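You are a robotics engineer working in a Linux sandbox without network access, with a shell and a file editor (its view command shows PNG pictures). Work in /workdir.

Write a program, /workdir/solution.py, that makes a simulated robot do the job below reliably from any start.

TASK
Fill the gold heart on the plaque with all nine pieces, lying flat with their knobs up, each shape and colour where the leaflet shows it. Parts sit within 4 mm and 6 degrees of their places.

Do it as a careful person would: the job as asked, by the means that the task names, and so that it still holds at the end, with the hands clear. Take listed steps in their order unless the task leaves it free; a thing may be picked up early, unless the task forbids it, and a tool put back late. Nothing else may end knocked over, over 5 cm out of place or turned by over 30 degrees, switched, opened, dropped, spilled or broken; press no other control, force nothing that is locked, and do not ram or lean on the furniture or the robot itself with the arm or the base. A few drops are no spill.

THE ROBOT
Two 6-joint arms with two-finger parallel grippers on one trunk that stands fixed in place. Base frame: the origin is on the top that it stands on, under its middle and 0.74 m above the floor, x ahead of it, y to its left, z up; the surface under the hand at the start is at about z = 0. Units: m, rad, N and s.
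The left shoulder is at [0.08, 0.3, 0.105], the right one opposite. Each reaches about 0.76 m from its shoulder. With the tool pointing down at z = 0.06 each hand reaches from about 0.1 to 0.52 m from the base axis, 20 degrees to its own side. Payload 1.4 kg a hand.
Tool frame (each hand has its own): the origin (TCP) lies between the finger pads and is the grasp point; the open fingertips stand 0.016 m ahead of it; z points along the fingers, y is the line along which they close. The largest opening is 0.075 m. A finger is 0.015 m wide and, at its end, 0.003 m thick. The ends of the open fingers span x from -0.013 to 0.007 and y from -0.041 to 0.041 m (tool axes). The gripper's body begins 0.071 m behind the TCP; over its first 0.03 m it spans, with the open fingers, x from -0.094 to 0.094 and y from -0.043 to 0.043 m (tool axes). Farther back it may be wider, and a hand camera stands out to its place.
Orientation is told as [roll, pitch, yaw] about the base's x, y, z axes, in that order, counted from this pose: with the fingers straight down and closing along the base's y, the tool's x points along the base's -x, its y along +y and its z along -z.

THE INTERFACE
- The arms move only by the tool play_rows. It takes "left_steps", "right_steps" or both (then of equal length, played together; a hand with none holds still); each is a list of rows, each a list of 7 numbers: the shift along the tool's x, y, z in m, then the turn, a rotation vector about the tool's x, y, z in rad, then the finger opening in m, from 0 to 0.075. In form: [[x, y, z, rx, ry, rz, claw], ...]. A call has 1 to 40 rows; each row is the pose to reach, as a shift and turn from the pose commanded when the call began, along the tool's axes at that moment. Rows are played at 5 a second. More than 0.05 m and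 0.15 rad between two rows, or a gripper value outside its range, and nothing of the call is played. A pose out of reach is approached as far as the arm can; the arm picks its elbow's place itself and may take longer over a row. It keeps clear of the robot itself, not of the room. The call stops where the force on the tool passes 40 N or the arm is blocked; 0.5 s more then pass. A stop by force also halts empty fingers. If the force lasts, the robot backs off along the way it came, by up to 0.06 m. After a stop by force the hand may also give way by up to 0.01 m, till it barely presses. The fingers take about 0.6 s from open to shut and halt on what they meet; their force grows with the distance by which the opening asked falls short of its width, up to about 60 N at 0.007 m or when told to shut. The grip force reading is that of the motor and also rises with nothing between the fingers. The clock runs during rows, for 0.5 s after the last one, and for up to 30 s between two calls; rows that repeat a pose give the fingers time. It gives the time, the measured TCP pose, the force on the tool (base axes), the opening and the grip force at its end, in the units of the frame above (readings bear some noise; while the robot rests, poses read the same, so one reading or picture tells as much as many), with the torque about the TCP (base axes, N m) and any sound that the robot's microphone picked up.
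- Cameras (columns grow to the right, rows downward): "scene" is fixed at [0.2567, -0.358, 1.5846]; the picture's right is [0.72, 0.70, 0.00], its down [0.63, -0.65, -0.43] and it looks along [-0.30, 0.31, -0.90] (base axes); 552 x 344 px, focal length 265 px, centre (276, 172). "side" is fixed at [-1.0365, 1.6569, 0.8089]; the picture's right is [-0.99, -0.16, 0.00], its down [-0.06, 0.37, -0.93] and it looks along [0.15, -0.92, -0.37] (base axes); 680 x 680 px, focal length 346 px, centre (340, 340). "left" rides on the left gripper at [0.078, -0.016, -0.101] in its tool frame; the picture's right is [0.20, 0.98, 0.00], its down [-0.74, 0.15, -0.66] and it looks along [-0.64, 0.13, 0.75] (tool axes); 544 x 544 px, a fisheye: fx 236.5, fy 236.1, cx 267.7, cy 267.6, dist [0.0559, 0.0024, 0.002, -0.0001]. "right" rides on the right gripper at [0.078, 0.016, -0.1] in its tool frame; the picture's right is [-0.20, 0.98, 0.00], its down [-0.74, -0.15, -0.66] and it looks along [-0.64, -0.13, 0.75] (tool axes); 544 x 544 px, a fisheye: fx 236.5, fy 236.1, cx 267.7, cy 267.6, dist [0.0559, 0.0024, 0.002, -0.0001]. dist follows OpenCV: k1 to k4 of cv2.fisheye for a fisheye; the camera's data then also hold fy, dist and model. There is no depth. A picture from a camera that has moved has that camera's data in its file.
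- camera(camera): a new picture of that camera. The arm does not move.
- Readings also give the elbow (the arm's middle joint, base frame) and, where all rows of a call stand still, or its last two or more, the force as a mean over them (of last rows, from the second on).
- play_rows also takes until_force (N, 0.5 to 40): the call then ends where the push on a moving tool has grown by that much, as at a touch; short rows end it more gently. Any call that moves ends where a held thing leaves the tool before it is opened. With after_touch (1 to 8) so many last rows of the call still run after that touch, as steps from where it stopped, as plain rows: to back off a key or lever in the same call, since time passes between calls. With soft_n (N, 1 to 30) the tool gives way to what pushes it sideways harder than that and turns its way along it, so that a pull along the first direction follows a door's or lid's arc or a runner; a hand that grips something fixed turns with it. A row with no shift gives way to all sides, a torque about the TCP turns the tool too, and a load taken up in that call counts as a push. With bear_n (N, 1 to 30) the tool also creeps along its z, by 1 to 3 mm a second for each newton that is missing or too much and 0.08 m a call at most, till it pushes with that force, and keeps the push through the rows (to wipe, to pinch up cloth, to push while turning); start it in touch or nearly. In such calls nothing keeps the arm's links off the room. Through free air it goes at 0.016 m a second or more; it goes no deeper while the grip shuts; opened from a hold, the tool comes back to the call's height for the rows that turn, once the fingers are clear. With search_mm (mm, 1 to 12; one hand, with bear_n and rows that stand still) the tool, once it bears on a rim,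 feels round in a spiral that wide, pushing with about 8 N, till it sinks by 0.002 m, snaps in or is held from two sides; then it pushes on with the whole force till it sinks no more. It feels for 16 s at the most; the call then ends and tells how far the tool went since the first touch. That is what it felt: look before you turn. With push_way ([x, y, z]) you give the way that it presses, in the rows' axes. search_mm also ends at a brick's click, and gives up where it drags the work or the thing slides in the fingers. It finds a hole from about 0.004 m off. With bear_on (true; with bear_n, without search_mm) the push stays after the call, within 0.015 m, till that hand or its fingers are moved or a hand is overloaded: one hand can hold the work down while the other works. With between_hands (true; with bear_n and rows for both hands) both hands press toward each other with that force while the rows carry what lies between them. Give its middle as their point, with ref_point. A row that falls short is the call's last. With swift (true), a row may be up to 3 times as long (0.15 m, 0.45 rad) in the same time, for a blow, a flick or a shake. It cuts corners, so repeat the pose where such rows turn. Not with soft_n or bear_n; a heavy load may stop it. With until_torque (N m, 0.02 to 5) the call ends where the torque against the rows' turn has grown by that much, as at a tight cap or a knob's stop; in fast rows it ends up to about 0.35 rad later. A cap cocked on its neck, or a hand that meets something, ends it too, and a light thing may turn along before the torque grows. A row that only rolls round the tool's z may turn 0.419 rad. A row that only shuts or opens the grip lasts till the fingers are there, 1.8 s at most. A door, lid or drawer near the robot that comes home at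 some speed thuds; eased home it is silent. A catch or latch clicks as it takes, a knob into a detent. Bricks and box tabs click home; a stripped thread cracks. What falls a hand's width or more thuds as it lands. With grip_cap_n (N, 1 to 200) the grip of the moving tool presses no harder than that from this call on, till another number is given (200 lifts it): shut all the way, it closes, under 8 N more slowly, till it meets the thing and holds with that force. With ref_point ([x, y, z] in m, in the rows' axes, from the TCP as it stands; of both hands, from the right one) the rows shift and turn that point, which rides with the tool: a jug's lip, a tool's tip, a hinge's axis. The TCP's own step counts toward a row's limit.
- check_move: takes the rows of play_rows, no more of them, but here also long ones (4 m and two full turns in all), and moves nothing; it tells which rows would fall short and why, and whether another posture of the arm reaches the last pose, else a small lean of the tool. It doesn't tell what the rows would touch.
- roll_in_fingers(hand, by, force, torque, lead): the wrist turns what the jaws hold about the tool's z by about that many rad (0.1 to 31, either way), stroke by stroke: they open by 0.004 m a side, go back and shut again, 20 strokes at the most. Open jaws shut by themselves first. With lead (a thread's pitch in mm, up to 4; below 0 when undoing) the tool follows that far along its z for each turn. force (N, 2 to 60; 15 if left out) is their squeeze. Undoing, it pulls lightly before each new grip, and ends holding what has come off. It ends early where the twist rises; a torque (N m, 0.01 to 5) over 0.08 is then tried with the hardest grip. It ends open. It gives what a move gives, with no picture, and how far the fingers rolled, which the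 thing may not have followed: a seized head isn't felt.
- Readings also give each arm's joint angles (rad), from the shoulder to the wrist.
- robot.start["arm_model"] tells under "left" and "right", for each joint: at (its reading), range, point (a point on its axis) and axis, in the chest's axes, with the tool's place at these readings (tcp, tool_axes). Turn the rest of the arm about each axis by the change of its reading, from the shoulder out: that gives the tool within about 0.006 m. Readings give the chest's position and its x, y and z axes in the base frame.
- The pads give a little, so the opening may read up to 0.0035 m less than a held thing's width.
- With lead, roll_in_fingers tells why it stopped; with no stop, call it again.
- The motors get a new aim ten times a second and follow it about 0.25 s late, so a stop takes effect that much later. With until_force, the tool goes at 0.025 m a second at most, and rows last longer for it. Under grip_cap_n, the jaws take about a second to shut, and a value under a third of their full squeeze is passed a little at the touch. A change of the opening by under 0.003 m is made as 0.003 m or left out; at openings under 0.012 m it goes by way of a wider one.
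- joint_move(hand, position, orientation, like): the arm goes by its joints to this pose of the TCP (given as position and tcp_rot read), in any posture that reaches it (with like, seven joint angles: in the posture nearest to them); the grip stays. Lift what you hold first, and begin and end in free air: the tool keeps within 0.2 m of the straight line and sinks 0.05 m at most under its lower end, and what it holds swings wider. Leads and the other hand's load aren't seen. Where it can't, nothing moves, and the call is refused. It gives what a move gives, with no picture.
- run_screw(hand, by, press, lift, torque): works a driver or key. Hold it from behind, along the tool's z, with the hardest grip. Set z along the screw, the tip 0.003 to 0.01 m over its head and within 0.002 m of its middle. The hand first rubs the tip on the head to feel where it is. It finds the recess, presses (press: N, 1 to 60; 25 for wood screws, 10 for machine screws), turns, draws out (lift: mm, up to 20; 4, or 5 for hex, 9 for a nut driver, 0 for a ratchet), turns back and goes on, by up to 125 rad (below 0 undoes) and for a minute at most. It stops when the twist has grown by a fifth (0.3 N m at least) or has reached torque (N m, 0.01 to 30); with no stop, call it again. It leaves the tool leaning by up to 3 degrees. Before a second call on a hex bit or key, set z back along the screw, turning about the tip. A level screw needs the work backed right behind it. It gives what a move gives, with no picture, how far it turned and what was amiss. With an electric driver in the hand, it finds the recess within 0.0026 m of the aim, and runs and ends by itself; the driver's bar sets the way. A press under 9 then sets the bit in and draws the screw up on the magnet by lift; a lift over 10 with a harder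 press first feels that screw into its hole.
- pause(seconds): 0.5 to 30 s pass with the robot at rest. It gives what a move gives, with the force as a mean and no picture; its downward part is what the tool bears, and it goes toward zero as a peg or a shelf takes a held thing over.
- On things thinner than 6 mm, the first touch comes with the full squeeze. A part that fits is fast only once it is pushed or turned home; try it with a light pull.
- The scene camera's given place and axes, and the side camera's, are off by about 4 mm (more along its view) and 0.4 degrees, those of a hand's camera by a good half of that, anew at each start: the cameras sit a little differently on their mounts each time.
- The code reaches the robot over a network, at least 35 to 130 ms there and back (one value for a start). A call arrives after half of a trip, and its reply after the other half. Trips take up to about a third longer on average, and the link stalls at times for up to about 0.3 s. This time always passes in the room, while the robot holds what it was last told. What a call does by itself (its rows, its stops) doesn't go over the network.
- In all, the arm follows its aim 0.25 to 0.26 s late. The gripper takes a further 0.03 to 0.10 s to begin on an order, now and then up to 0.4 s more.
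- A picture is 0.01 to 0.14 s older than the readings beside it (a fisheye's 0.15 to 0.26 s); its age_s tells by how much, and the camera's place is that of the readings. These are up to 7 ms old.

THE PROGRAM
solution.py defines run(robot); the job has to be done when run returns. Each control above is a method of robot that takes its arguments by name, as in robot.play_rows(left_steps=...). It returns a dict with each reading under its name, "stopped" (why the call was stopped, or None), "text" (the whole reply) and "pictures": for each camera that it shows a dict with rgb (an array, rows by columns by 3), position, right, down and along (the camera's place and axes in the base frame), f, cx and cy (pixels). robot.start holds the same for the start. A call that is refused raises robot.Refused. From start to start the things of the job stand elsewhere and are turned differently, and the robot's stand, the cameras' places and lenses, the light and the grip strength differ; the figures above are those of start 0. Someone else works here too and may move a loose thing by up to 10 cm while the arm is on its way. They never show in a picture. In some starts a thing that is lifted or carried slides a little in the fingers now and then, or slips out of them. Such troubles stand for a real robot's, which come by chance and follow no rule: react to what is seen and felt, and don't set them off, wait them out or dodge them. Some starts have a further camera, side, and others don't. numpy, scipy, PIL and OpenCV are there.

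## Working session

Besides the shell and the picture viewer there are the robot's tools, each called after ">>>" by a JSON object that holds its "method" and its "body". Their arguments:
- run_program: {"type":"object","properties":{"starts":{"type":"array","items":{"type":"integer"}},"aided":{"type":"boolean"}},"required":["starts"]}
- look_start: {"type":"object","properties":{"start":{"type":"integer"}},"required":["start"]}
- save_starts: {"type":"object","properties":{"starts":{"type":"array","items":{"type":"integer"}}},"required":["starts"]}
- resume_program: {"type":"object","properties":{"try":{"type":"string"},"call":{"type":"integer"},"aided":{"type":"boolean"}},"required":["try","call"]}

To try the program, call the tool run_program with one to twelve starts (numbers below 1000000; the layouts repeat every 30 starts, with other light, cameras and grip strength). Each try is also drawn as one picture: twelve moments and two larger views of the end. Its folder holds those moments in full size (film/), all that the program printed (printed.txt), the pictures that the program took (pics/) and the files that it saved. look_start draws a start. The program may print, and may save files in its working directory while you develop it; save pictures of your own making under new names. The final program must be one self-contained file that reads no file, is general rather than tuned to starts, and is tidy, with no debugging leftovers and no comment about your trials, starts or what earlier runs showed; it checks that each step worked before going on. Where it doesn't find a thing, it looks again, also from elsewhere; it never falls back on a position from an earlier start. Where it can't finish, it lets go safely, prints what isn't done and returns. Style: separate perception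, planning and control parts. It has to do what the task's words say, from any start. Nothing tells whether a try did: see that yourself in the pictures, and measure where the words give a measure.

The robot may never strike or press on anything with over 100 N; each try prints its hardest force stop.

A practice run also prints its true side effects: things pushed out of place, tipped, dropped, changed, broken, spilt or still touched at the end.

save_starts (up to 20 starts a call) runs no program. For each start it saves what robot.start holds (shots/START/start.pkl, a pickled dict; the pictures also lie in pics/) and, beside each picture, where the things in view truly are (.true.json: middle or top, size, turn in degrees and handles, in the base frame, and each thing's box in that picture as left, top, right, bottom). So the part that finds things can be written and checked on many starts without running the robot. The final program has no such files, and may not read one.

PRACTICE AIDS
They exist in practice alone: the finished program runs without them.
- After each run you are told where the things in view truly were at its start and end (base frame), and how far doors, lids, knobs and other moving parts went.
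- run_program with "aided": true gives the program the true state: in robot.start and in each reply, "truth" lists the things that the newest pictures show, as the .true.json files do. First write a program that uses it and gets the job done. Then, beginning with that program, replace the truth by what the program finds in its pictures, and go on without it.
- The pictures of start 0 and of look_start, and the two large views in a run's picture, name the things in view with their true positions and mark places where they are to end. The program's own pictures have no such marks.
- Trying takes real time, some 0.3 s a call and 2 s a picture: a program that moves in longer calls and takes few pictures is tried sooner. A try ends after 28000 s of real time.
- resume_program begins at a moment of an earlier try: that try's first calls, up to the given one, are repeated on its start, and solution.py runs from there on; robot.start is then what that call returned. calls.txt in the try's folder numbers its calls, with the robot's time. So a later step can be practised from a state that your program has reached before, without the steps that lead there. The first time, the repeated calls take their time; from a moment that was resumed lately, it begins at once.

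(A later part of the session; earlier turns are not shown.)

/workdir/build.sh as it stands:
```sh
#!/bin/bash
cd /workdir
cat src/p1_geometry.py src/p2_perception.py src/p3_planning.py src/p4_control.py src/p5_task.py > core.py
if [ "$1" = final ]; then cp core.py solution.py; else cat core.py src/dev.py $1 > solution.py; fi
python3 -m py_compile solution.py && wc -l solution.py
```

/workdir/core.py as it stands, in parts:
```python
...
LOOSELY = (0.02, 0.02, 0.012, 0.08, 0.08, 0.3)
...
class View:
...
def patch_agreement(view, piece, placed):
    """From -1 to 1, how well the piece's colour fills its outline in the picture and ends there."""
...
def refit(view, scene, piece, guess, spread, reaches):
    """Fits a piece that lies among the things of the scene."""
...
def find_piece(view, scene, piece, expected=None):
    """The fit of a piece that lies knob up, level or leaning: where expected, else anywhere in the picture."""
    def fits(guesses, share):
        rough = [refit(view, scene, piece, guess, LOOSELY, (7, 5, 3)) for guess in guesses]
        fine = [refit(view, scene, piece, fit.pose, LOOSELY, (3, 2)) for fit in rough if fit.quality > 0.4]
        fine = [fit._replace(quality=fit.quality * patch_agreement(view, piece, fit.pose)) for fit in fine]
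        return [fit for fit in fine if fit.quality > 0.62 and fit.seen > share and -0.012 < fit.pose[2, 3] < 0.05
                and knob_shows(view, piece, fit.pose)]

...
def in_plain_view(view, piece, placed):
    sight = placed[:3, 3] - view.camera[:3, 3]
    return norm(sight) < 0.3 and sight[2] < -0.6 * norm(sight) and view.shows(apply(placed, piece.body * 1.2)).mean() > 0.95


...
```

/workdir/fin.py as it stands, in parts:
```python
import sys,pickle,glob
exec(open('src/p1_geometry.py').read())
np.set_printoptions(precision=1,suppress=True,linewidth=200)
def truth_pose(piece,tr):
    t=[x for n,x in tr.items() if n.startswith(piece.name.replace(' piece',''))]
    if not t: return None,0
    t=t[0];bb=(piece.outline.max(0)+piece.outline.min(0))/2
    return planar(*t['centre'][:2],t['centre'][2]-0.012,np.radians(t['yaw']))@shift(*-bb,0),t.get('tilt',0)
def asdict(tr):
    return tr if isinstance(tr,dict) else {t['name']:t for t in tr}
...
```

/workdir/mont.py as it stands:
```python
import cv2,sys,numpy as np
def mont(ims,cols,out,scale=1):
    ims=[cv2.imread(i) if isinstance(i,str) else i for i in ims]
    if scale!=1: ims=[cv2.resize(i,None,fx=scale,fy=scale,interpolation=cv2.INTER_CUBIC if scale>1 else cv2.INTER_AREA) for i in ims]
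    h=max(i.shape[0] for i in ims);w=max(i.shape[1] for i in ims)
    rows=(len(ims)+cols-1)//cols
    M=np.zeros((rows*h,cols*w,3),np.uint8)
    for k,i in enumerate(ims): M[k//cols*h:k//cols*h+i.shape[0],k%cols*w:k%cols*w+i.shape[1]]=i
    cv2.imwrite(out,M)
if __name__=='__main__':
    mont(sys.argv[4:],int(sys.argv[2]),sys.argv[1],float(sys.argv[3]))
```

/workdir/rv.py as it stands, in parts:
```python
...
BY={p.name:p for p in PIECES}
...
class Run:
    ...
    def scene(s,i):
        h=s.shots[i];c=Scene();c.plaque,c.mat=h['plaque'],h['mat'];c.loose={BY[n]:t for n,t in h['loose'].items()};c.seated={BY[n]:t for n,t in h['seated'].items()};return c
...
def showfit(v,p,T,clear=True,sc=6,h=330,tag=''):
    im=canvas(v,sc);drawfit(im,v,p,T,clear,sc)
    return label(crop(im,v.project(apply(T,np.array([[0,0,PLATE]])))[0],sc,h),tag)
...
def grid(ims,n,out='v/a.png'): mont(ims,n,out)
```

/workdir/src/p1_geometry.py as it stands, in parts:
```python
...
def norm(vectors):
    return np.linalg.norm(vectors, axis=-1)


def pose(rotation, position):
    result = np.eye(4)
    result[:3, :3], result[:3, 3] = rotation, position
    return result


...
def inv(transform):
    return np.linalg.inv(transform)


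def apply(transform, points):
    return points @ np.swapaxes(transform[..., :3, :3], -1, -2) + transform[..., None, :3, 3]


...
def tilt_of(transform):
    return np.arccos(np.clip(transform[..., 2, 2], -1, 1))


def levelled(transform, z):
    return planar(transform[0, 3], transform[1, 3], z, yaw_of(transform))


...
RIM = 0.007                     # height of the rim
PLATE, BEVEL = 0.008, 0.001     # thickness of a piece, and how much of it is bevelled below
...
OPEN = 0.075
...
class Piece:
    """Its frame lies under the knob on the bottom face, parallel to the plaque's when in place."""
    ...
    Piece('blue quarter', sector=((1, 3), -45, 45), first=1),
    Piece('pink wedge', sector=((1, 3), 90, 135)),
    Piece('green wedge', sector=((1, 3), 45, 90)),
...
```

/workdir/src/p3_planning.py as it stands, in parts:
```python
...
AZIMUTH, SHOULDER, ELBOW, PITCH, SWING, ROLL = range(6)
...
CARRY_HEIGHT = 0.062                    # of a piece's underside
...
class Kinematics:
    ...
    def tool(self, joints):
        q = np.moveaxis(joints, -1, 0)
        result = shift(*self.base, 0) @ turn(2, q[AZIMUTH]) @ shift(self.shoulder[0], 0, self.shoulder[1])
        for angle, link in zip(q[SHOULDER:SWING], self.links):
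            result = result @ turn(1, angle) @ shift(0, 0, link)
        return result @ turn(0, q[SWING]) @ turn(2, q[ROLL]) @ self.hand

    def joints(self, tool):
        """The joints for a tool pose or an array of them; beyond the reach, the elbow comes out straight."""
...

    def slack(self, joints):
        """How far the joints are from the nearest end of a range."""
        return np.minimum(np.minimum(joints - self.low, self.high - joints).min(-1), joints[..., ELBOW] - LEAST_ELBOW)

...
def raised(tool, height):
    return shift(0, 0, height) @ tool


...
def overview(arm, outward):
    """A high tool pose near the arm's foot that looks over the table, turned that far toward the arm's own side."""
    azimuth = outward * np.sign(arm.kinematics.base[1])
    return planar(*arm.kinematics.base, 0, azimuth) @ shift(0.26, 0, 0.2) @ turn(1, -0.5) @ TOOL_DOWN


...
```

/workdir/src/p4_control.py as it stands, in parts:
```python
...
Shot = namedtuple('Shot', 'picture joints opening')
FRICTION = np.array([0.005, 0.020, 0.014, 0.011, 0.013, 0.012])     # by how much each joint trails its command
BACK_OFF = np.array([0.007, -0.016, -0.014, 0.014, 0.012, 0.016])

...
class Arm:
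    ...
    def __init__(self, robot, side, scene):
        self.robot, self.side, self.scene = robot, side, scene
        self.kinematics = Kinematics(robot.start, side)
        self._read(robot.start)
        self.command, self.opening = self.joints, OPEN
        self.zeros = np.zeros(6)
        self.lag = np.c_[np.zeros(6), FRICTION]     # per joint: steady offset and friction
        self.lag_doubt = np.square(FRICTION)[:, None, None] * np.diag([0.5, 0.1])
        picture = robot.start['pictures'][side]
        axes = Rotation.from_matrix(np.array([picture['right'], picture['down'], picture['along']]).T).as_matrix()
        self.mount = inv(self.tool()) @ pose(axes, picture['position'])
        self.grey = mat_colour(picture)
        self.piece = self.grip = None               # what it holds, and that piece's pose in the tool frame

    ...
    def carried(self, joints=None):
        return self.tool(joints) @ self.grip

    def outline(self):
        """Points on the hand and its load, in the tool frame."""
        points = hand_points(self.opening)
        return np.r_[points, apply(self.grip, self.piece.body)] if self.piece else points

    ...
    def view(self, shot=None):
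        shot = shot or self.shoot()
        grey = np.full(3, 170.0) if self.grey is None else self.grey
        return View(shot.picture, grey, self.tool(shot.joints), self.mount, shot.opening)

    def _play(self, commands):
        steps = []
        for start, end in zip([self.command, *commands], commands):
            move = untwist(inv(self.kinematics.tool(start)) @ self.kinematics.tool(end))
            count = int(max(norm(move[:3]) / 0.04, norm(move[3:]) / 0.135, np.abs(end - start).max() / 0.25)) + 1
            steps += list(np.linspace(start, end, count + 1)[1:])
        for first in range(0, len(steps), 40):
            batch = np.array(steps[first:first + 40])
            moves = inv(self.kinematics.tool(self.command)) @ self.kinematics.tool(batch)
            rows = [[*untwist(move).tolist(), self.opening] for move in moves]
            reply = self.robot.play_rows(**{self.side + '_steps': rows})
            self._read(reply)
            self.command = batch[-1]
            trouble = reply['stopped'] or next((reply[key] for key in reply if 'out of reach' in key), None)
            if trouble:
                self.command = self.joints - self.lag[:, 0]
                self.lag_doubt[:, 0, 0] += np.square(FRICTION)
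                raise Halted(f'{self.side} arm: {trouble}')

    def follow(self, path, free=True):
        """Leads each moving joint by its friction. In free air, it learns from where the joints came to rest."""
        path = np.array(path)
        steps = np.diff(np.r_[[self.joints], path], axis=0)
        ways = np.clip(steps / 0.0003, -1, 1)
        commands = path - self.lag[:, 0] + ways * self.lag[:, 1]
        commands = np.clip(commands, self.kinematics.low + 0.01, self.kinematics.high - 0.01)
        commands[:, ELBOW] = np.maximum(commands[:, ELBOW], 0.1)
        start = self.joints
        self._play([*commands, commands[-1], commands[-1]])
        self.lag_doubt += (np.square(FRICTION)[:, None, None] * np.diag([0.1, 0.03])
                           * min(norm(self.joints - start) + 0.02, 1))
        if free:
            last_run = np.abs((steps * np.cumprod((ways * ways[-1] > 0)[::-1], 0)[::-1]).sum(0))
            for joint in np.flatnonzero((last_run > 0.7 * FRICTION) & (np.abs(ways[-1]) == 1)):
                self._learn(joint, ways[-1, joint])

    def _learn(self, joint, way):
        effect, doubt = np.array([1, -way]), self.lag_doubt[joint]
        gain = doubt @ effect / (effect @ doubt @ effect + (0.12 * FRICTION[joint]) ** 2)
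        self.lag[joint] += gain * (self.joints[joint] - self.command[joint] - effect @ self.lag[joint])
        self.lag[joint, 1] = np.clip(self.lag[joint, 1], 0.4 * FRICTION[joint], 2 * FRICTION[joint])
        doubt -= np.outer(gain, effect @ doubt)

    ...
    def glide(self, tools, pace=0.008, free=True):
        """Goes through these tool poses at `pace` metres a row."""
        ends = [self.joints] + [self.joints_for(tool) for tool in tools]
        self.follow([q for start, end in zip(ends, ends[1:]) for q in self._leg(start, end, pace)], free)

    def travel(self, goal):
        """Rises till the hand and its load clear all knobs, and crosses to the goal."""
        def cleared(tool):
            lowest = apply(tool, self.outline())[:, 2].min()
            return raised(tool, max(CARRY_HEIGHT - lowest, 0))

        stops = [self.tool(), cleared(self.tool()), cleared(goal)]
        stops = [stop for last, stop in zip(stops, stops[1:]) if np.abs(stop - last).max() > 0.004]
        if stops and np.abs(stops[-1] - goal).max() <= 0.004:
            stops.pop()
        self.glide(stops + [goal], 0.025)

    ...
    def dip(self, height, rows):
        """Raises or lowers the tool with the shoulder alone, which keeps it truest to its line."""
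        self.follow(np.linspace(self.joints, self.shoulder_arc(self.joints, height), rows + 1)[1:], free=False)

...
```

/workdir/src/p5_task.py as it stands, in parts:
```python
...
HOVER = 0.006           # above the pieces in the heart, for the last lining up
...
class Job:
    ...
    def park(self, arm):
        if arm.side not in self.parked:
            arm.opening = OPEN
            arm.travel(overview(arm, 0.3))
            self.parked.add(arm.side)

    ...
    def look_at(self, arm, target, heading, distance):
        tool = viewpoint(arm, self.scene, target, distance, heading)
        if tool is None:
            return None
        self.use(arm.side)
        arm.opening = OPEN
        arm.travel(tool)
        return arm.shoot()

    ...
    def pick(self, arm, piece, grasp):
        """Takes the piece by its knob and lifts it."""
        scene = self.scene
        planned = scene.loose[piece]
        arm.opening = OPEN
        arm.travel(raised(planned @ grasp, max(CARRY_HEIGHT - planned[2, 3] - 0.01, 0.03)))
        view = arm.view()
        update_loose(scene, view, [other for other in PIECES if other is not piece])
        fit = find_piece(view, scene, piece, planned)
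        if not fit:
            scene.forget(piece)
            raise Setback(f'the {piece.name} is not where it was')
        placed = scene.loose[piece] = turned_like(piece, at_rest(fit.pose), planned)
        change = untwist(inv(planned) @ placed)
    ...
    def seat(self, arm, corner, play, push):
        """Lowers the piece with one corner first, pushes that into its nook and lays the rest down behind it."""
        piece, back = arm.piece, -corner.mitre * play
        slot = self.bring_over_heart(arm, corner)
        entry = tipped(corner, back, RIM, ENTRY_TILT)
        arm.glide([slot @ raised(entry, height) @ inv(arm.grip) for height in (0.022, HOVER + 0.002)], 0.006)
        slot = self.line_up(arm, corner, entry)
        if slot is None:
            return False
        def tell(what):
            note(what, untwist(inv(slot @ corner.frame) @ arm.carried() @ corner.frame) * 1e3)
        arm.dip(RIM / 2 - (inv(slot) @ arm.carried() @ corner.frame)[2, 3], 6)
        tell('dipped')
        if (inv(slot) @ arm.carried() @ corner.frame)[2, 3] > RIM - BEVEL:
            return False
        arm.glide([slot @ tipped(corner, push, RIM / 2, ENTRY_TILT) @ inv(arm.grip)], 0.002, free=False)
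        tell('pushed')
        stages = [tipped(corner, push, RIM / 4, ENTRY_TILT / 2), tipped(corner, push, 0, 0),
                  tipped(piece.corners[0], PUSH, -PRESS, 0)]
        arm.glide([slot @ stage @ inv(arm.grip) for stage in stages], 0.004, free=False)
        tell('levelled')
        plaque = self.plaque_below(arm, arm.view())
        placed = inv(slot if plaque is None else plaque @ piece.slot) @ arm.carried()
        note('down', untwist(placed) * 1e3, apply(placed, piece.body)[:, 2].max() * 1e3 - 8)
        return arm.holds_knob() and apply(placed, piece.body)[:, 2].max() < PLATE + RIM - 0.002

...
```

```bash
cd /workdir; cp -r src src_v3; python3 - <<'EOF'
import re
def sub(f,a,b):
    s=open(f).read();assert s.count(a)==1,(f,a,s.count(a));open(f,'w').write(s.replace(a,b))
f='src/p3_planning.py'
sub(f,'''    def slack(self, joints):''','''    def loads(self, joints):
        """Each joint's friction against its usual one: the shoulder's grows with the arm's lever."""
        lever = np.sin(np.cumsum(joints[..., SHOULDER:PITCH], -1)) @ self.links[:2]
        return np.where(np.arange(6) == SHOULDER, np.maximum(lever / 0.4, 0.4)[..., None], 1.0)

    def slack(self, joints):''')
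f='src/p4_control.py'
sub(f,"FRICTION = np.array([0.005, 0.020, 0.014, 0.011, 0.013, 0.012])","FRICTION = np.array([0.0055, 0.024, 0.014, 0.011, 0.011, 0.011])")
sub(f,"BACK_OFF = np.array([0.007, -0.016,","BACK_OFF = np.array([0.007, -0.018,")
sub(f,"np.diag([0.5, 0.1])","np.diag([0.16, 0.015])")
sub(f,'''        commands = path - self.lag[:, 0] + ways * self.lag[:, 1]
''','''        commands = path + self.kinematics.loads(path) * (ways * self.lag[:, 1] - self.lag[:, 0])
''')
sub(f,"np.diag([0.1, 0.03])","np.diag([0.05, 0.002])")
sub(f,'''        effect, doubt = np.array([1, -way]), self.lag_doubt[joint]
        gain = doubt @ effect / (effect @ doubt @ effect + (0.12 * FRICTION[joint]) ** 2)''','''        effect, doubt = np.array([1, -way]) * self.kinematics.loads(self.joints)[joint], self.lag_doubt[joint]
        gain = doubt @ effect / (effect @ doubt @ effect + (0.3 * FRICTION[joint]) ** 2)''')
sub(f,"0.4 * FRICTION[joint], 2 * FRICTION[joint])","0.7 * FRICTION[joint], 1.5 * FRICTION[joint])")
sub(f,"self.lag_doubt[:, 0, 0] += np.square(FRICTION)\n","self.lag_doubt[:, 0, 0] += np.square(0.3 * FRICTION)\n")
sub(f,'''        """Rises till the hand and its load clear all knobs, and crosses to the goal."""
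        def cleared(tool):
            lowest = apply(tool, self.outline())[:, 2].min()
            return raised(tool, max(CARRY_HEIGHT - lowest, 0))

''','''        """Rises till the hand and its load clear all knobs, and crosses to the goal; an empty hand opens up there."""
        def cleared(tool):
            lowest = apply(tool, self.outline())[:, 2].min()
            return raised(tool, max(CARRY_HEIGHT - lowest, 0))

        if not self.piece and self.opening < OPEN:
            self.glide([raised(cleared(self.tool()), 0.004)], 0.012)
            self.opening = OPEN
''')
f='src/p5_task.py'
sub(f,'''            arm.opening = OPEN
            arm.travel(overview(arm, 0.3))''','''            arm.travel(overview(arm, 0.3))''')
sub(f,'''        arm.opening = OPEN
        arm.travel(tool)''','''        arm.travel(tool)''')
sub(f,'''        arm.opening = OPEN
        arm.travel(raised(planned''','''        arm.travel(raised(planned''')
sub(f,'''        arm.dip(RIM / 2 - (inv(slot) @ arm.carried() @ corner.frame)[2, 3], 6)
        tell('dipped')
        if (inv(slot) @ arm.carried() @ corner.frame)[2, 3] > RIM - BEVEL:
            return False
''','''        aim = RIM / 2
        for rows in (6, 3, 3):
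            arm.dip(aim - height(), rows)
            tell('dipped')
            if height() < RIM - 0.002:
                break
            aim -= height() - RIM / 2
        else:
            return False
''')
sub(f,'''        piece, back = arm.piece, -corner.mitre * play
''','''        def height():
            return (inv(slot) @ arm.carried() @ corner.frame)[2, 3]

        piece, back = arm.piece, -corner.mitre * play
''')
sub(f,"for height in (0.022, HOVER + 0.002)], 0.006)","for up in (0.022, HOVER + 0.002)], 0.006)")
sub(f,"slot @ raised(entry, height) @","slot @ raised(entry, up) @")
sub('src/p1_geometry.py',"Piece('pink wedge', sector=((1, 3), 90, 135))","Piece('pink wedge', sector=((1, 3), 90, 135), first=2)")
EOF
./build.sh; cat > t_tilt.py <<'EOF'
# single-view piece fits against the truth, on logged views with an open hand
from rv import *
from fin import truth_pose,asdict
import time
R=[];t0=time.time()
for name in sys.argv[1:]:
    r=Run(name)
    for i,h in enumerate(r.shots):
        if h['opening']<0.06 or i<12 or h['piece'] or not h['truth']: continue
        v=r.view(i);sc=r.scene(i);tr=asdict(h['truth'])
        for p,pl in sc.loose.items():
            if in_plain_view(v,p,pl):
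                T,tl=truth_pose(p,tr)
                if T is None or norm(T[:2,3]-pl[:2,3])>0.03: continue
                f=find_piece(v,sc,p,pl)
                if not f: print(name,i,p.name,'MISS tilt',tl);R.append((np.nan,tl,0));continue
                e=np.degrees(tilt_of(f.pose))-tl;R.append((e,tl,f.quality))
                if abs(e)>5: print(name,i,p.name,'tilt',tl,'err',round(e),'q',round(f.quality,2),'d',norm(pl[:3,3]-v.camera[:3,3]).round(2),'expected tilt',np.degrees(tilt_of(pl)).round())
R=np.array(R);print(len(R),'miss',np.isnan(R[:,0]).sum(),'>5:',(np.abs(R[:,0])>5).sum(),'>3.4:',(np.abs(R[:,0])>3.4).sum(),'tilted',(R[:,1]>3).sum(),time.time()-t0)
EOF
python3 t_tilt.py 012_start10 013_start0 013_start2 013_start17 013_start28
```

```text
1639 solution.py
012_start10 75 pink wedge tilt 0 err 5 q 0.86 d 0.19 expected tilt 0.0
013_start17 12 green wedge tilt 0 err 10 q 0.78 d 0.24 expected tilt 0.0
013_start17 33 orange long piece tilt 0 err 8 q 0.81 d 0.2 expected tilt 0.0
013_start28 39 yellow triangle tilt 0 err 10 q 0.87 d 0.17 expected tilt 0.0
013_start28 52 pink wedge tilt 0 err 8 q 0.88 d 0.28 expected tilt 0.0
175 miss 0 >5: 5 >3.4: 8 tilted 4 30.892293214797974
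```

```bash
cd /workdir; cat > q.py <<'EOF'
from rv import *
ims=[]
for name,i,n in [('012_start10',75,'pw'),('013_start17',12,'gw'),('013_start17',33,'ol'),('013_start28',39,'yt'),('013_start28',52,'pw')]:
    r=Run(name);v=r.view(i);sc=r.scene(i);p=BY[n];f=find_piece(v,sc,p,sc.loose[p])
    g=refit(v,sc,p,levelled(f.pose,f.pose[2,3]),(0.02,0.02,0.012,0.01,0.01,0.3),(7,5,3,3,2))
    print(f.quality,g.quality*patch_agreement(v,p,g.pose),tilt_of(g.pose))
    ims+=[showfit(v,p,f.pose,sc=5,h=200,tag='free'),showfit(v,p,g.pose,sc=5,h=200,tag='level')]
grid(ims,4)
EOF
python3 q.py
```

```text
0.8609913793103448 0.9623550401427298 0.0029587848415314685
0.7818366311516997 0.8705357142857143 0.0031980398035828237
0.8090199042579994 0.7964141122035858 0.0055799232188951725
0.8704918032786885 0.9139784946236559 0.0009266333063820631
0.8845568077977459 0.792436974789916 0.00129920780759508
```

View /workdir/v/a.png

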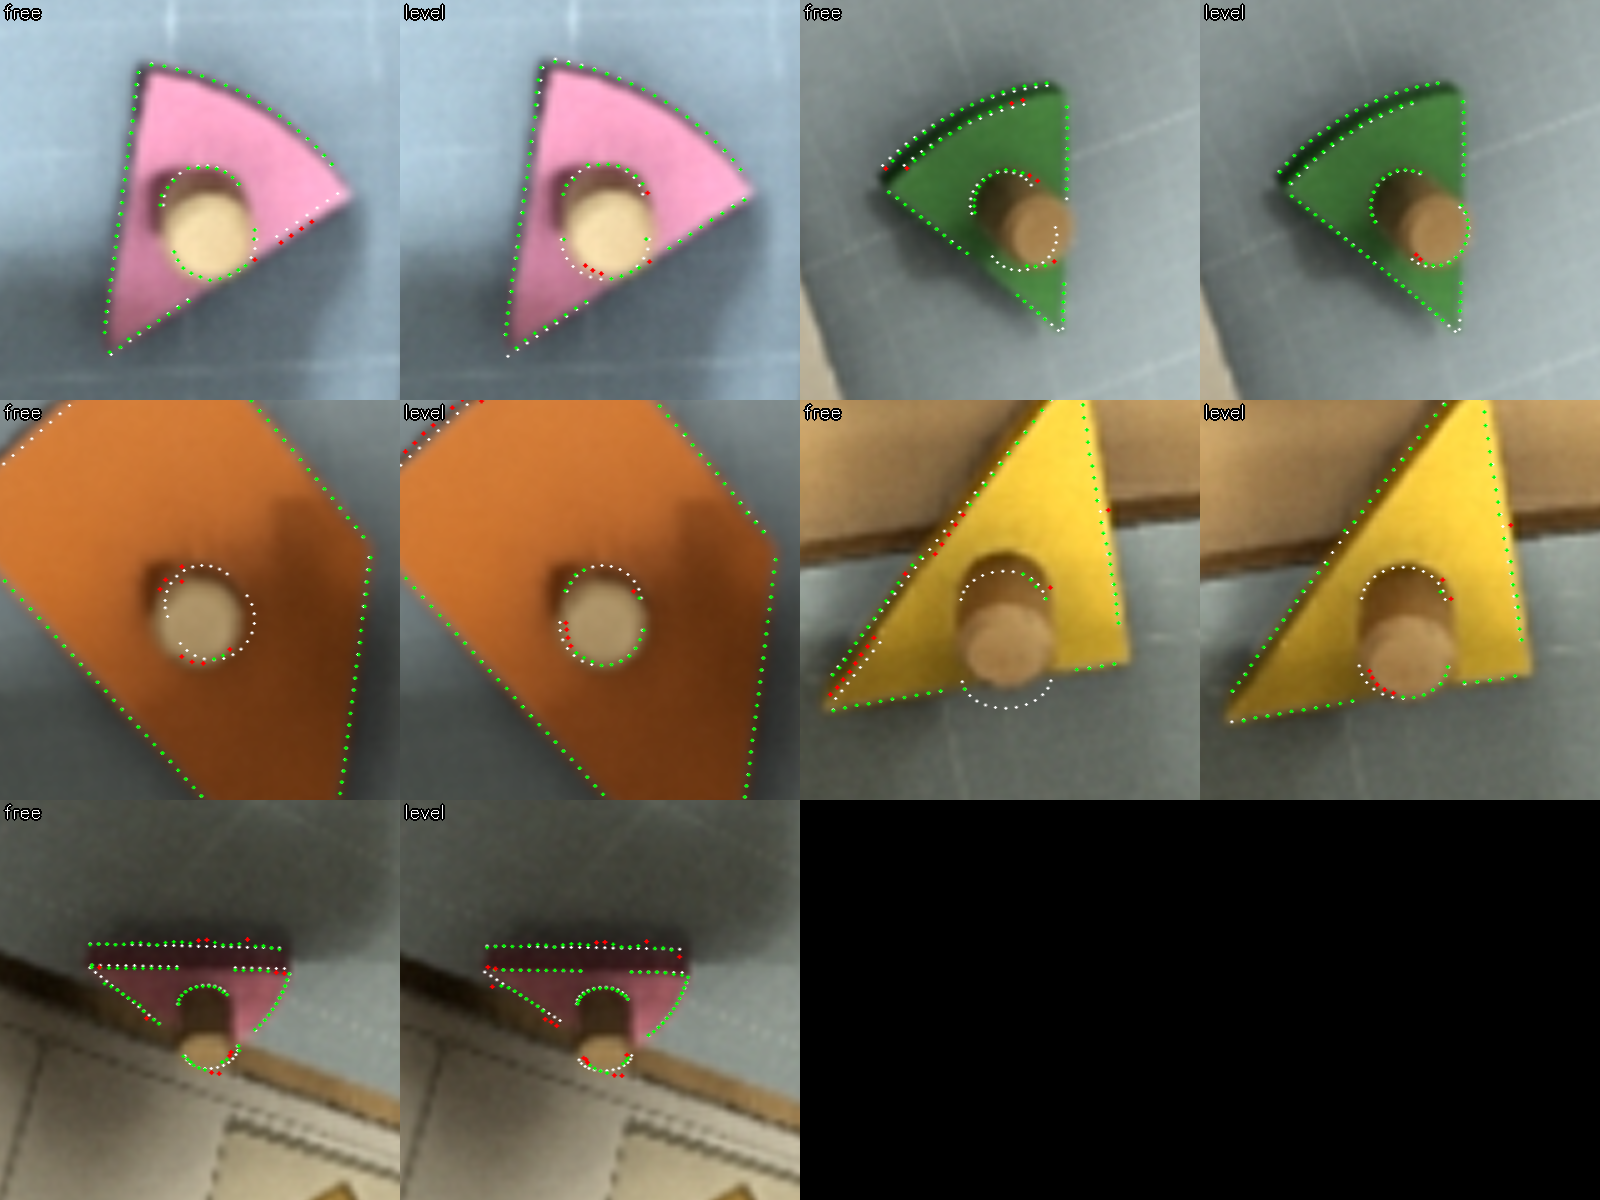

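```bash
cd /workdir; cat > ed.py <<'EOF'
def sub(f,a,b):
    f=f if '/' in f else [g for g in __import__('glob').glob('src/*.py') if g.startswith('src/'+f)][0]
    s=open(f).read();assert s.count(a)==1,(f,a,s.count(a));open(f,'w').write(s.replace(a,b))
EOF
python3 - <<'EOF'
from ed import sub
sub('p2','''CLOSELY = (''','''LEVEL = (0.02, 0.02, 0.012, 0.012, 0.012, 0.3)
CLOSELY = (''')
sub('p2','''    def fits(guesses, share):
        rough = [refit(view, scene, piece, guess, LOOSELY, (7, 5, 3)) for guess in guesses]
        fine = [refit(view, scene, piece, fit.pose, LOOSELY, (3, 2)) for fit in rough if fit.quality > 0.4]
''','''    def fits(guesses, share, spread=LOOSELY):
        rough = [refit(view, scene, piece, guess, spread, (7, 5, 3)) for guess in guesses]
        fine = [refit(view, scene, piece, fit.pose, spread, (3, 2)) for fit in rough if fit.quality > 0.4]
''')
sub('p2','''    found = fits([expected], 0.4) if expected is not None else []
''','''    def near(guess, share):
        return fits([levelled(guess, guess[2, 3])], share, LEVEL) + fits([guess], share)

    found = near(expected, 0.4) if expected is not None else []
''')
sub('p2','''                level = fits([guess], 0.55)
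''','''                level = near(guess, 0.55)
''')
sub('p2',"fit.quality - 0.1 * tilt_of(fit.pose)","fit.quality - 0.35 * tilt_of(fit.pose)")
sub('p5','''norm(change[3:]) > 0.15 or''','''norm(change[3:]) > 0.25 or''')
sub('p5',"MOVES_PER_PIECE = 10","MOVES_PER_PIECE = 14")
EOF
./build.sh; python3 t_tilt.py 012_start10 013_start0 013_start2 013_start17 013_start28; python3 - <<'EOF'
import pickle
A=pickle.load(open('/workdir/layouts.pkl','rb'))
for k in range(30):
    t=A[k]['heart plaque'];print(k,t['centre'][:2],t['yaw'],[(n,x['tilt']) for n,x in A[k].items() if 'piece' in n and x.get('tilt',0)>2])
EOF
```

```text
1643 solution.py
013_start28 52 pink wedge tilt 0 err 8 q 0.88 d 0.28 expected tilt 0.0
175 miss 0 >5: 1 >3.4: 3 tilted 4 27.86280632019043
0 [0.417, 0.102] 81.0 []
1 [0.341, 0.092] -90.0 []
2 [0.412, 0.145] -90.0 [('teal square piece', 18)]
3 [0.289, 0.094] -90.0 []
4 [0.289, 0.044] -90.0 [('pink quarter piece', 27)]
5 [0.287, 0.058] -89.0 []
6 [0.339, -0.006] -90.0 []
7 [0.289, 0.044] -90.0 [('pink quarter piece', 15)]
8 [0.339, 0.094] -90.0 [('teal square piece', 14)]
9 [0.339, -0.006] -90.0 [('teal square piece', 14)]
10 [0.289, 0.094] -90.0 [('teal square piece', 20), ('yellow triangle piece', 22)]
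11 [0.289, 0.044] -90.0 []
12 [0.339, 0.044] -90.0 []
13 [0.339, -0.056] -90.0 [('teal square piece', 16)]
14 [0.339, -0.006] -90.0 [('teal square piece', 16)]
15 [0.337, 0.085] -89.0 []
16 [0.287, 0.036] -91.0 [('yellow triangle piece', 24)]
17 [0.435, -0.011] 178.0 []
18 [0.289, -0.006] -90.0 []
19 [0.339, 0.044] -90.0 []
20 [0.339, 0.094] -90.0 [('pink quarter piece', 15)]
21 [0.339, 0.044] -90.0 []
22 [0.289, -0.056] -90.0 []
23 [0.339, -0.006] -90.0 []
24 [0.339, 0.094] -90.0 []
25 [0.339, 0.094] -90.0 []
26 [0.366, 0.156] -6.0 [('purple slanted piece', 10)]
27 [0.339, 0.094] -90.0 [('orange long piece', 11)]
28 [0.289, 0.044] -90.0 []
29 [0.289, 0.044] -90.0 [('teal square piece', 20)]
```

>>> {"method": "run_program", "body": {"starts": [34,37,40,43,46,52,56,57,59,33,35,48], "aided": true}}

```text
start 34: the program ran to its end; ended at 601 s after 283 calls; force stops 0; side effects: none; picture: runs/014_start34/film.png
truly, at the start (base frame, m): heart plaque middle [0.289, 0.044, 0.019], turned -90.0 degrees; teal square piece middle [0.193, 0.347, 0.021], turned -35.0 degrees; orange long piece middle [0.311, -0.303, 0.021], turned -140.0 degrees; purple slanted piece middle [0.418, 0.363, 0.021], turned -146.0 degrees; yellow triangle piece middle [0.238, -0.166, 0.021], turned -104.0 degrees; red quarter piece middle [0.454, -0.155, 0.021], turned -136.0 degrees; pink quarter piece middle [0.162, 0.228, 0.021], turned -14.0 degrees; blue quarter piece middle [0.454, 0.127, 0.021], turned -137.0 degrees; green wedge piece middle [0.429, 0.262, 0.021], turned 79.0 degrees; pink wedge piece middle [0.463, 0.022, 0.021], turned -61.0 degrees; heart mosaic project board middle [0.334, 0.044, 0.005], turned -90.0 degrees; heart mosaic leaflet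 middle [0.623, 0.105, 0.133], turned -91.0 degrees; cardboard base middle [0.206, 0.533, 0.005], turned 99.0 degrees
truly, at the end (base frame, m): heart plaque middle [0.289, 0.044, 0.019], turned -90.0 degrees; teal square piece middle [0.247, 0.044, 0.034], turned -180.0 degrees; orange long piece middle [0.297, 0.011, 0.034], turned -90.0 degrees; purple slanted piece middle [0.297, 0.061, 0.034], turned 90.0 degrees; yellow triangle piece middle [0.28, 0.094, 0.034], turned -90.0 degrees; red quarter piece middle [0.337, 0.078, 0.034], turned -90.0 degrees; pink quarter piece middle [0.161, 0.228, 0.021], turned -12.0 degrees; blue quarter piece middle [0.314, -0.014, 0.034], turned -91.0 degrees; green wedge piece middle [0.337, -0.006, 0.034], turned -90.0 degrees; pink wedge piece middle [0.339, 0.029, 0.034], turned -90.0 degrees; cardboard base middle [0.206, 0.533, 0.005], turned 99.0 degrees; heart mosaic project board middle [0.334, 0.044, 0.005], turned -90.0 degrees; heart mosaic leaflet middle [0.623, 0.105, 0.133], turned -91.0 degrees
535s]       flat orange long piece 0.97 0.97 [-0.5 -1.2  0.8 11.6 -9.4  2.1] 1.24
[252 p86 535s]       flat purple slanted piece 0.95 0.92 [ 0.1 -1.3  0.6  5.1 -0.4  3.9] 0.87
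[252 p86 535s]       flat yellow triangle 0.92 0.84 [  0.7  -1.4   0.3  -1.3 -11.8   6.9] 0.48
[252 p86 535s]       flat red quarter 0.98 0.92 [ -0.2  -2.5  -0.  -19.6 -13.9  -1.8] 0.53
[252 p86 535s]       flat blue quarter 0.93 0.83 [  0.2  -1.    0.   28.2 -22.2   3.7] 1.06
[252 p86 535s]       flat pink wedge 0.97 0.84 [ 1.1  1.2  0.8 45.5  2.4  2.9] 1.62
[252 p86 535s] ===== green wedge left spot None cost 1.25
[254 p87 543s] pick change [1.9 1.8 0.5 0.  0.  1.1] 0.96 0.79
[256 p88 548s] grasp miss [-2.8 -1.  -0.4] 0.95 0.59
[258 p89 550s] grasp miss [-2.5 -0.3 -1.2] 0.95 0.62
[260 p90 552s] grasp miss [-1.9  1.1  1.4] 0.98 0.61
[263 p91 556s]       held 0.51 0.35 0.98 [ 0.3  1.1 -0.3  2.4 -2.   4.4]
[265 p92 564s]       held 0.95 0.64 None None
[267 p93 567s]       held 0.93 0.62 None None
[267 p93 567s]    crossing [  6.5   4.2   1.4   3.1 -20.6 -12.2] above 4.26
[268 p93 569s]    crossing [ 3.   1.5  0.6  3.4 -2.3 -2.6] above 1.47
[269 p93 571s]    crossing [ 0.8  1.1  0.4  6.6 -0.6 -1.4] above 5.33
[270 p93 573s]    crossing [ 0.4 -0.1  0.4 -0.3  1.3 -5. ] above 5.0
[271 p94 573s]       held 0.98 0.65 None None
[271 p94 573s]    crossing [-0.1 -1.4  0.3  0.7  0.3 -3.1] above 5.11
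[272 p94 575s] dipped [ -8.5  -1.7   3.7  -2.  159.6  -5.3]
[273 p94 578s] pushed [  0.8  -0.3   3.1  -2.9 172.5   3.2]
[274 p94 583s] levelled [ 2.5 -0.2 -0.4  1.2 11.4 -1.9]
[275 p95 583s] down [-0.5 -2.4  0.2 13.5 -2.  -1.1] 0.42
[282 p97 595s]       flat teal square 0.99 0.84 [ -0.1  -1.2   0.2 -22.7  17.3  -0.4] 1.01
[282 p97 595s]       flat orange long piece 0.96 0.96 [-0.4 -1.3  0.6 15.9 -9.4  6.7] 1.25
[282 p97 595s]       flat purple slanted piece 0.95 0.92 [ 0.1 -1.3  0.6  8.3 -0.5  4.3] 1.03
[282 p97 595s]       flat yellow triangle 0.9 0.82 [ 0.7 -1.6  0.7  3.3  5.3  4.3] 0.8
[282 p97 595s]       flat red quarter 0.97 0.92 [ -0.2  -2.4   0.  -10.9 -19.   -2.3] 0.59
[282 p97 595s]       flat blue quarter 0.97 0.83 [  0.1  -1.3   0.2  20.1 -18.3  -4.3] 0.98
[282 p97 595s]       flat pink wedge 0.95 0.82 [-1.9 -0.8  0.8 18.4  4.9  4.4] 1.14
[282 p97 595s]       flat green wedge 0.85 0.63 [-0.7 -2.5  0.6 10.7 43.3 -0.5] 1.25
Not in place: pink quarter
[283 p97 601s] zeros [array([ 6.9, -3. ,  5.4, 22.8,  6.5, -8.8]), array([-16.8,  10.4, -11.1,  48.4, -10.4,  24.3])] real 707.35 cpu 110.85

start 37: the program ran to its end; ended at 504 s after 251 calls; force stops 0; side effects: none; picture: runs/014_start37/film.png
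truly, at the start (base frame, m): heart plaque middle [0.289, 0.044, 0.019], turned -90.0 degrees; teal square piece middle [0.236, 0.373, 0.021], turned -121.0 degrees; orange long piece middle [0.328, -0.279, 0.021], turned 155.0 degrees; purple slanted piece middle [0.358, 0.427, 0.022], turned 170.0 degrees; yellow triangle piece middle [0.242, -0.149, 0.021], turned -20.0 degrees; red quarter piece middle [0.452, -0.007, 0.021], turned -156.0 degrees; pink quarter piece middle [0.16, 0.201, 0.02], turned -71.0 degrees; blue quarter piece middle [0.458, 0.263, 0.021], turned -51.0 degrees; green wedge piece middle [0.35, 0.245, 0.021], turned 175.0 degrees; pink wedge piece middle [0.347, -0.117, 0.021], turned 5.0 degrees; cardboard base middle [0.292, 0.519, 0.005], turned 90.0 degrees; heart mosaic project board middle [0.334, 0.044, 0.005], turned -90.0 degrees; heart mosaic leaflet middle [0.619, 0.044, 0.133], turned -90.0 degrees
truly, at the end (base frame, m): heart plaque middle [0.289, 0.044, 0.019], turned -90.0 degrees; teal square piece middle [0.247, 0.044, 0.034], turned -180.0 degrees; orange long piece middle [0.297, 0.011, 0.034], turned -90.0 degrees; purple slanted piece middle [0.298, 0.061, 0.034], turned 90.0 degrees; yellow triangle piece middle [0.28, 0.094, 0.034], turned -90.0 degrees; red quarter piece middle [0.338, 0.078, 0.034], turned -90.0 degrees; pink quarter piece middle [0.314, 0.103, 0.034], turned -88.0 degrees; blue quarter piece middle [0.315, -0.014, 0.034], turned -91.0 degrees; green wedge piece middle [0.337, -0.006, 0.034], turned -92.0 degrees; pink wedge piece middle [0.339, 0.029, 0.034], turned -90.0 degrees; cardboard base middle [0.292, 0.519, 0.005], turned 90.0 degrees; heart mosaic project board middle [0.334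, 0.044, 0.005], turned -90.0 degrees
 3.   13.8 183.1   0.5]
[219 p81 438s] levelled [ 2.5  0.9  0.1  1.8 13.9  2.9]
[220 p82 438s] down [ -1.3  -0.7   0.8  -2.7 -14.2   4.5] 1.04
[227 p84 448s]       flat teal square 0.98 0.88 [-0.2 -0.7  1.1 18.6 -3.6 -2.5] 1.77
[227 p84 448s]       flat orange long piece 0.96 0.96 [-0.8 -1.3  1.2 -0.4  4.2  5.9] 1.36
[227 p84 448s]       flat purple slanted piece 0.93 0.89 [ -0.   -1.    0.9  -0.7 -21.7   4.5] 1.26
[227 p84 448s]       flat yellow triangle 0.72 0.59 [  0.5  -1.    0.4 -20.1  -5.7   9.7] 1.16
[227 p84 448s]       flat pink quarter 0.99 0.84 [-0.6 -1.   0.8 -5.1 -2.6 33.4] 0.93
[227 p84 448s]       flat red quarter 0.93 0.86 [ 0.7 -2.2  2.  -9.4  5.1 20.8] 2.31
[227 p84 448s]       flat blue quarter 0.98 0.98 [  0.3  -0.9   0.8 -15.2   1.9  -4.4] 1.33
[227 p84 448s]       flat pink wedge 0.97 0.82 [-2.2 -0.7  0.8 -3.  23.8 -1.8] 1.3
[227 p84 448s] ===== green wedge left spot None cost 2.05
[230 p85 459s] pick change [-3.2  2.   2.3  0.   0.  -6.7] 0.88 0.71
[232 p86 464s] grasp miss [ 1.4 -0.9 -1.3] 0.87 0.59
[235 p87 468s]       held 0.29 0.18 1.0 [ 0.9  0.5 -0.4 -3.4  1.8 21.2]
[237 p88 473s]       held 1.0 0.62 None None
[239 p89 476s]       held 0.93 0.58 None None
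[239 p89 476s]    crossing [  1.3   0.9   0.7  -8.1 -19.2   0.3] above 8.76
[240 p89 478s] dipped [ -6.6   1.1   4.  -10.9 141.8  -1.2]
[241 p89 482s] pushed [  1.    1.    2.4  -1.1 174.1   9.6]
[242 p89 487s] levelled [ 2.7  0.2 -0.6 -2.  12.4 -1.6]
[243 p90 487s] down [-0.2 -2.  -0.1 14.7 -0.8 -0.4] 0.17
[250 p92 498s]       flat teal square 0.97 0.83 [  0.   -1.2   0.3 -11.7  17.1  -0.1] 0.84
[250 p92 498s]       flat orange long piece 0.96 0.96 [-0.3 -1.5  0.4 10.9 -4.2  2.4] 0.89
[250 p92 498s]       flat purple slanted piece 0.95 0.94 [ 0.1 -1.   0.7 11.5 -7.4  1.6] 1.39
[250 p92 498s]       flat yellow triangle 0.93 0.86 [  0.8  -1.4   0.3   4.  -23.8   9.2] 0.65
[250 p92 498s]       flat pink quarter 1.0 0.94 [-0.7 -1.4  0.6  0.4  5.1 31. ] 0.71
[250 p92 498s]       flat red quarter 0.96 0.91 [-0.4 -1.5  0.8 21.6  9.1 -1.6] 1.33
[250 p92 498s]       flat blue quarter 0.95 0.81 [  0.2  -1.3   0.5   2.8  -0.2 -27.6] 0.58
[250 p92 498s]       flat pink wedge 0.88 0.76 [-1.8 -0.8  0.8 21.   1.2  4.9] 1.21
[250 p92 498s]       flat green wedge 0.84 0.64 [ -0.5  -2.5   0.6   9.1  36.5 -16.9] 1.14
All nine pieces lie in the heart.
[251 p92 504s] zeros [array([ 22.1,   1.8,  -4. ,  23.6,  -3.7, -21.7]), array([ 46.5,   1. , -12.6, -29.4,  79.6,  57.7])] real 645.51 cpu 79.47

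start 40: the program ran to its end; ended at 647 s after 338 calls; force stops 0; side effects: none; picture: runs/014_start40/film.png
truly, at the start (base frame, m): heart plaque middle [0.289, 0.094, 0.019], turned -90.0 degrees; teal square piece middle [0.247, 0.479, 0.02], turned -144.0 degrees; orange long piece middle [0.301, -0.213, 0.021], turned -148.0 degrees; purple slanted piece middle [0.376, 0.466, 0.021], turned 93.0 degrees; yellow triangle piece middle [0.157, -0.09, 0.019], turned -68.0 degrees; red quarter piece middle [0.467, 0.141, 0.021], turned -98.0 degrees; pink quarter piece middle [0.235, 0.323, 0.021], turned 73.0 degrees; blue quarter piece middle [0.445, 0.313, 0.021], turned -62.0 degrees; green wedge piece middle [0.349, 0.308, 0.021], turned 15.0 degrees; pink wedge piece middle [0.437, 0.009, 0.021], turned 122.0 degrees; heart mosaic project board middle [0.334, 0.094, 0.005], turned -90.0 degrees; heart mosaic leaflet middle [0.624, 0.094, 0.133], turned -91.0 degrees; cardboard base middle [0.229, 0.574, 0.005], turned 89.0 degrees
truly, at the end (base frame, m): heart plaque middle [0.289, 0.094, 0.019], turned -90.0 degrees; teal square piece middle [0.247, 0.094, 0.034], turned 90.0 degrees; orange long piece middle [0.297, 0.061, 0.034], turned -90.0 degrees; purple slanted piece middle [0.298, 0.111, 0.034], turned 90.0 degrees; yellow triangle piece middle [0.28, 0.144, 0.034], turned -90.0 degrees; red quarter piece middle [0.338, 0.128, 0.034], turned -89.0 degrees; pink quarter piece middle [0.314, 0.151, 0.034], turned -89.0 degrees; blue quarter piece middle [0.314, 0.037, 0.034], turned -90.0 degrees; green wedge piece middle [0.337, 0.044, 0.034], turned -90.0 degrees; pink wedge piece middle [0.339, 0.079,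 0.034], turned -91.0 degrees; cardboard base middle [0.229, 0.574, 0.005], turned 89.0 degrees; heart mosaic project board middle [0.334, 0.094, 0.005], turned -90.0 degrees; heart mosaic leaflet middle [0.624, 0.094, 0.133], turned -91.0 degrees
 -0.5  -1.2   1.   19.  -13.7   3.3] 1.68
[333 p125 635s]       flat purple slanted piece 0.94 0.92 [ 0.2 -0.   0.6  2.7  1.8  3.6] 0.75
[333 p125 635s]       flat yellow triangle 0.92 0.84 [ 0.9 -1.7  0.8  2.9 -5.5  5. ] 0.99
[333 p125 635s]       flat pink quarter 0.99 0.92 [  1.   -2.1   0.5   1.2 -13.9  10.2] 0.93
[333 p125 635s]       flat red quarter 0.96 0.91 [-0.5 -1.3  1.  25.6 -3.4 12.5] 1.53
[333 p125 635s]       flat pink wedge 0.92 0.8 [ -1.8  -0.7   1.    6.8  10.3 -13.2] 1.21
[333 p125 635s]       flat blue quarter 0.98 0.88 [ -0.1  -1.2   0.4  19.7 -11.2  -4. ] 1.09
[333 p125 635s]       flat green wedge 0.65 0.48 [-0.8 -2.5  0.7  2.9 33.4  5.6] 1.11
[335 p126 638s]       flat teal square 0.92 0.82 [-0.2 -1.1  0.3  7.4 16.1 -1.1] 0.8
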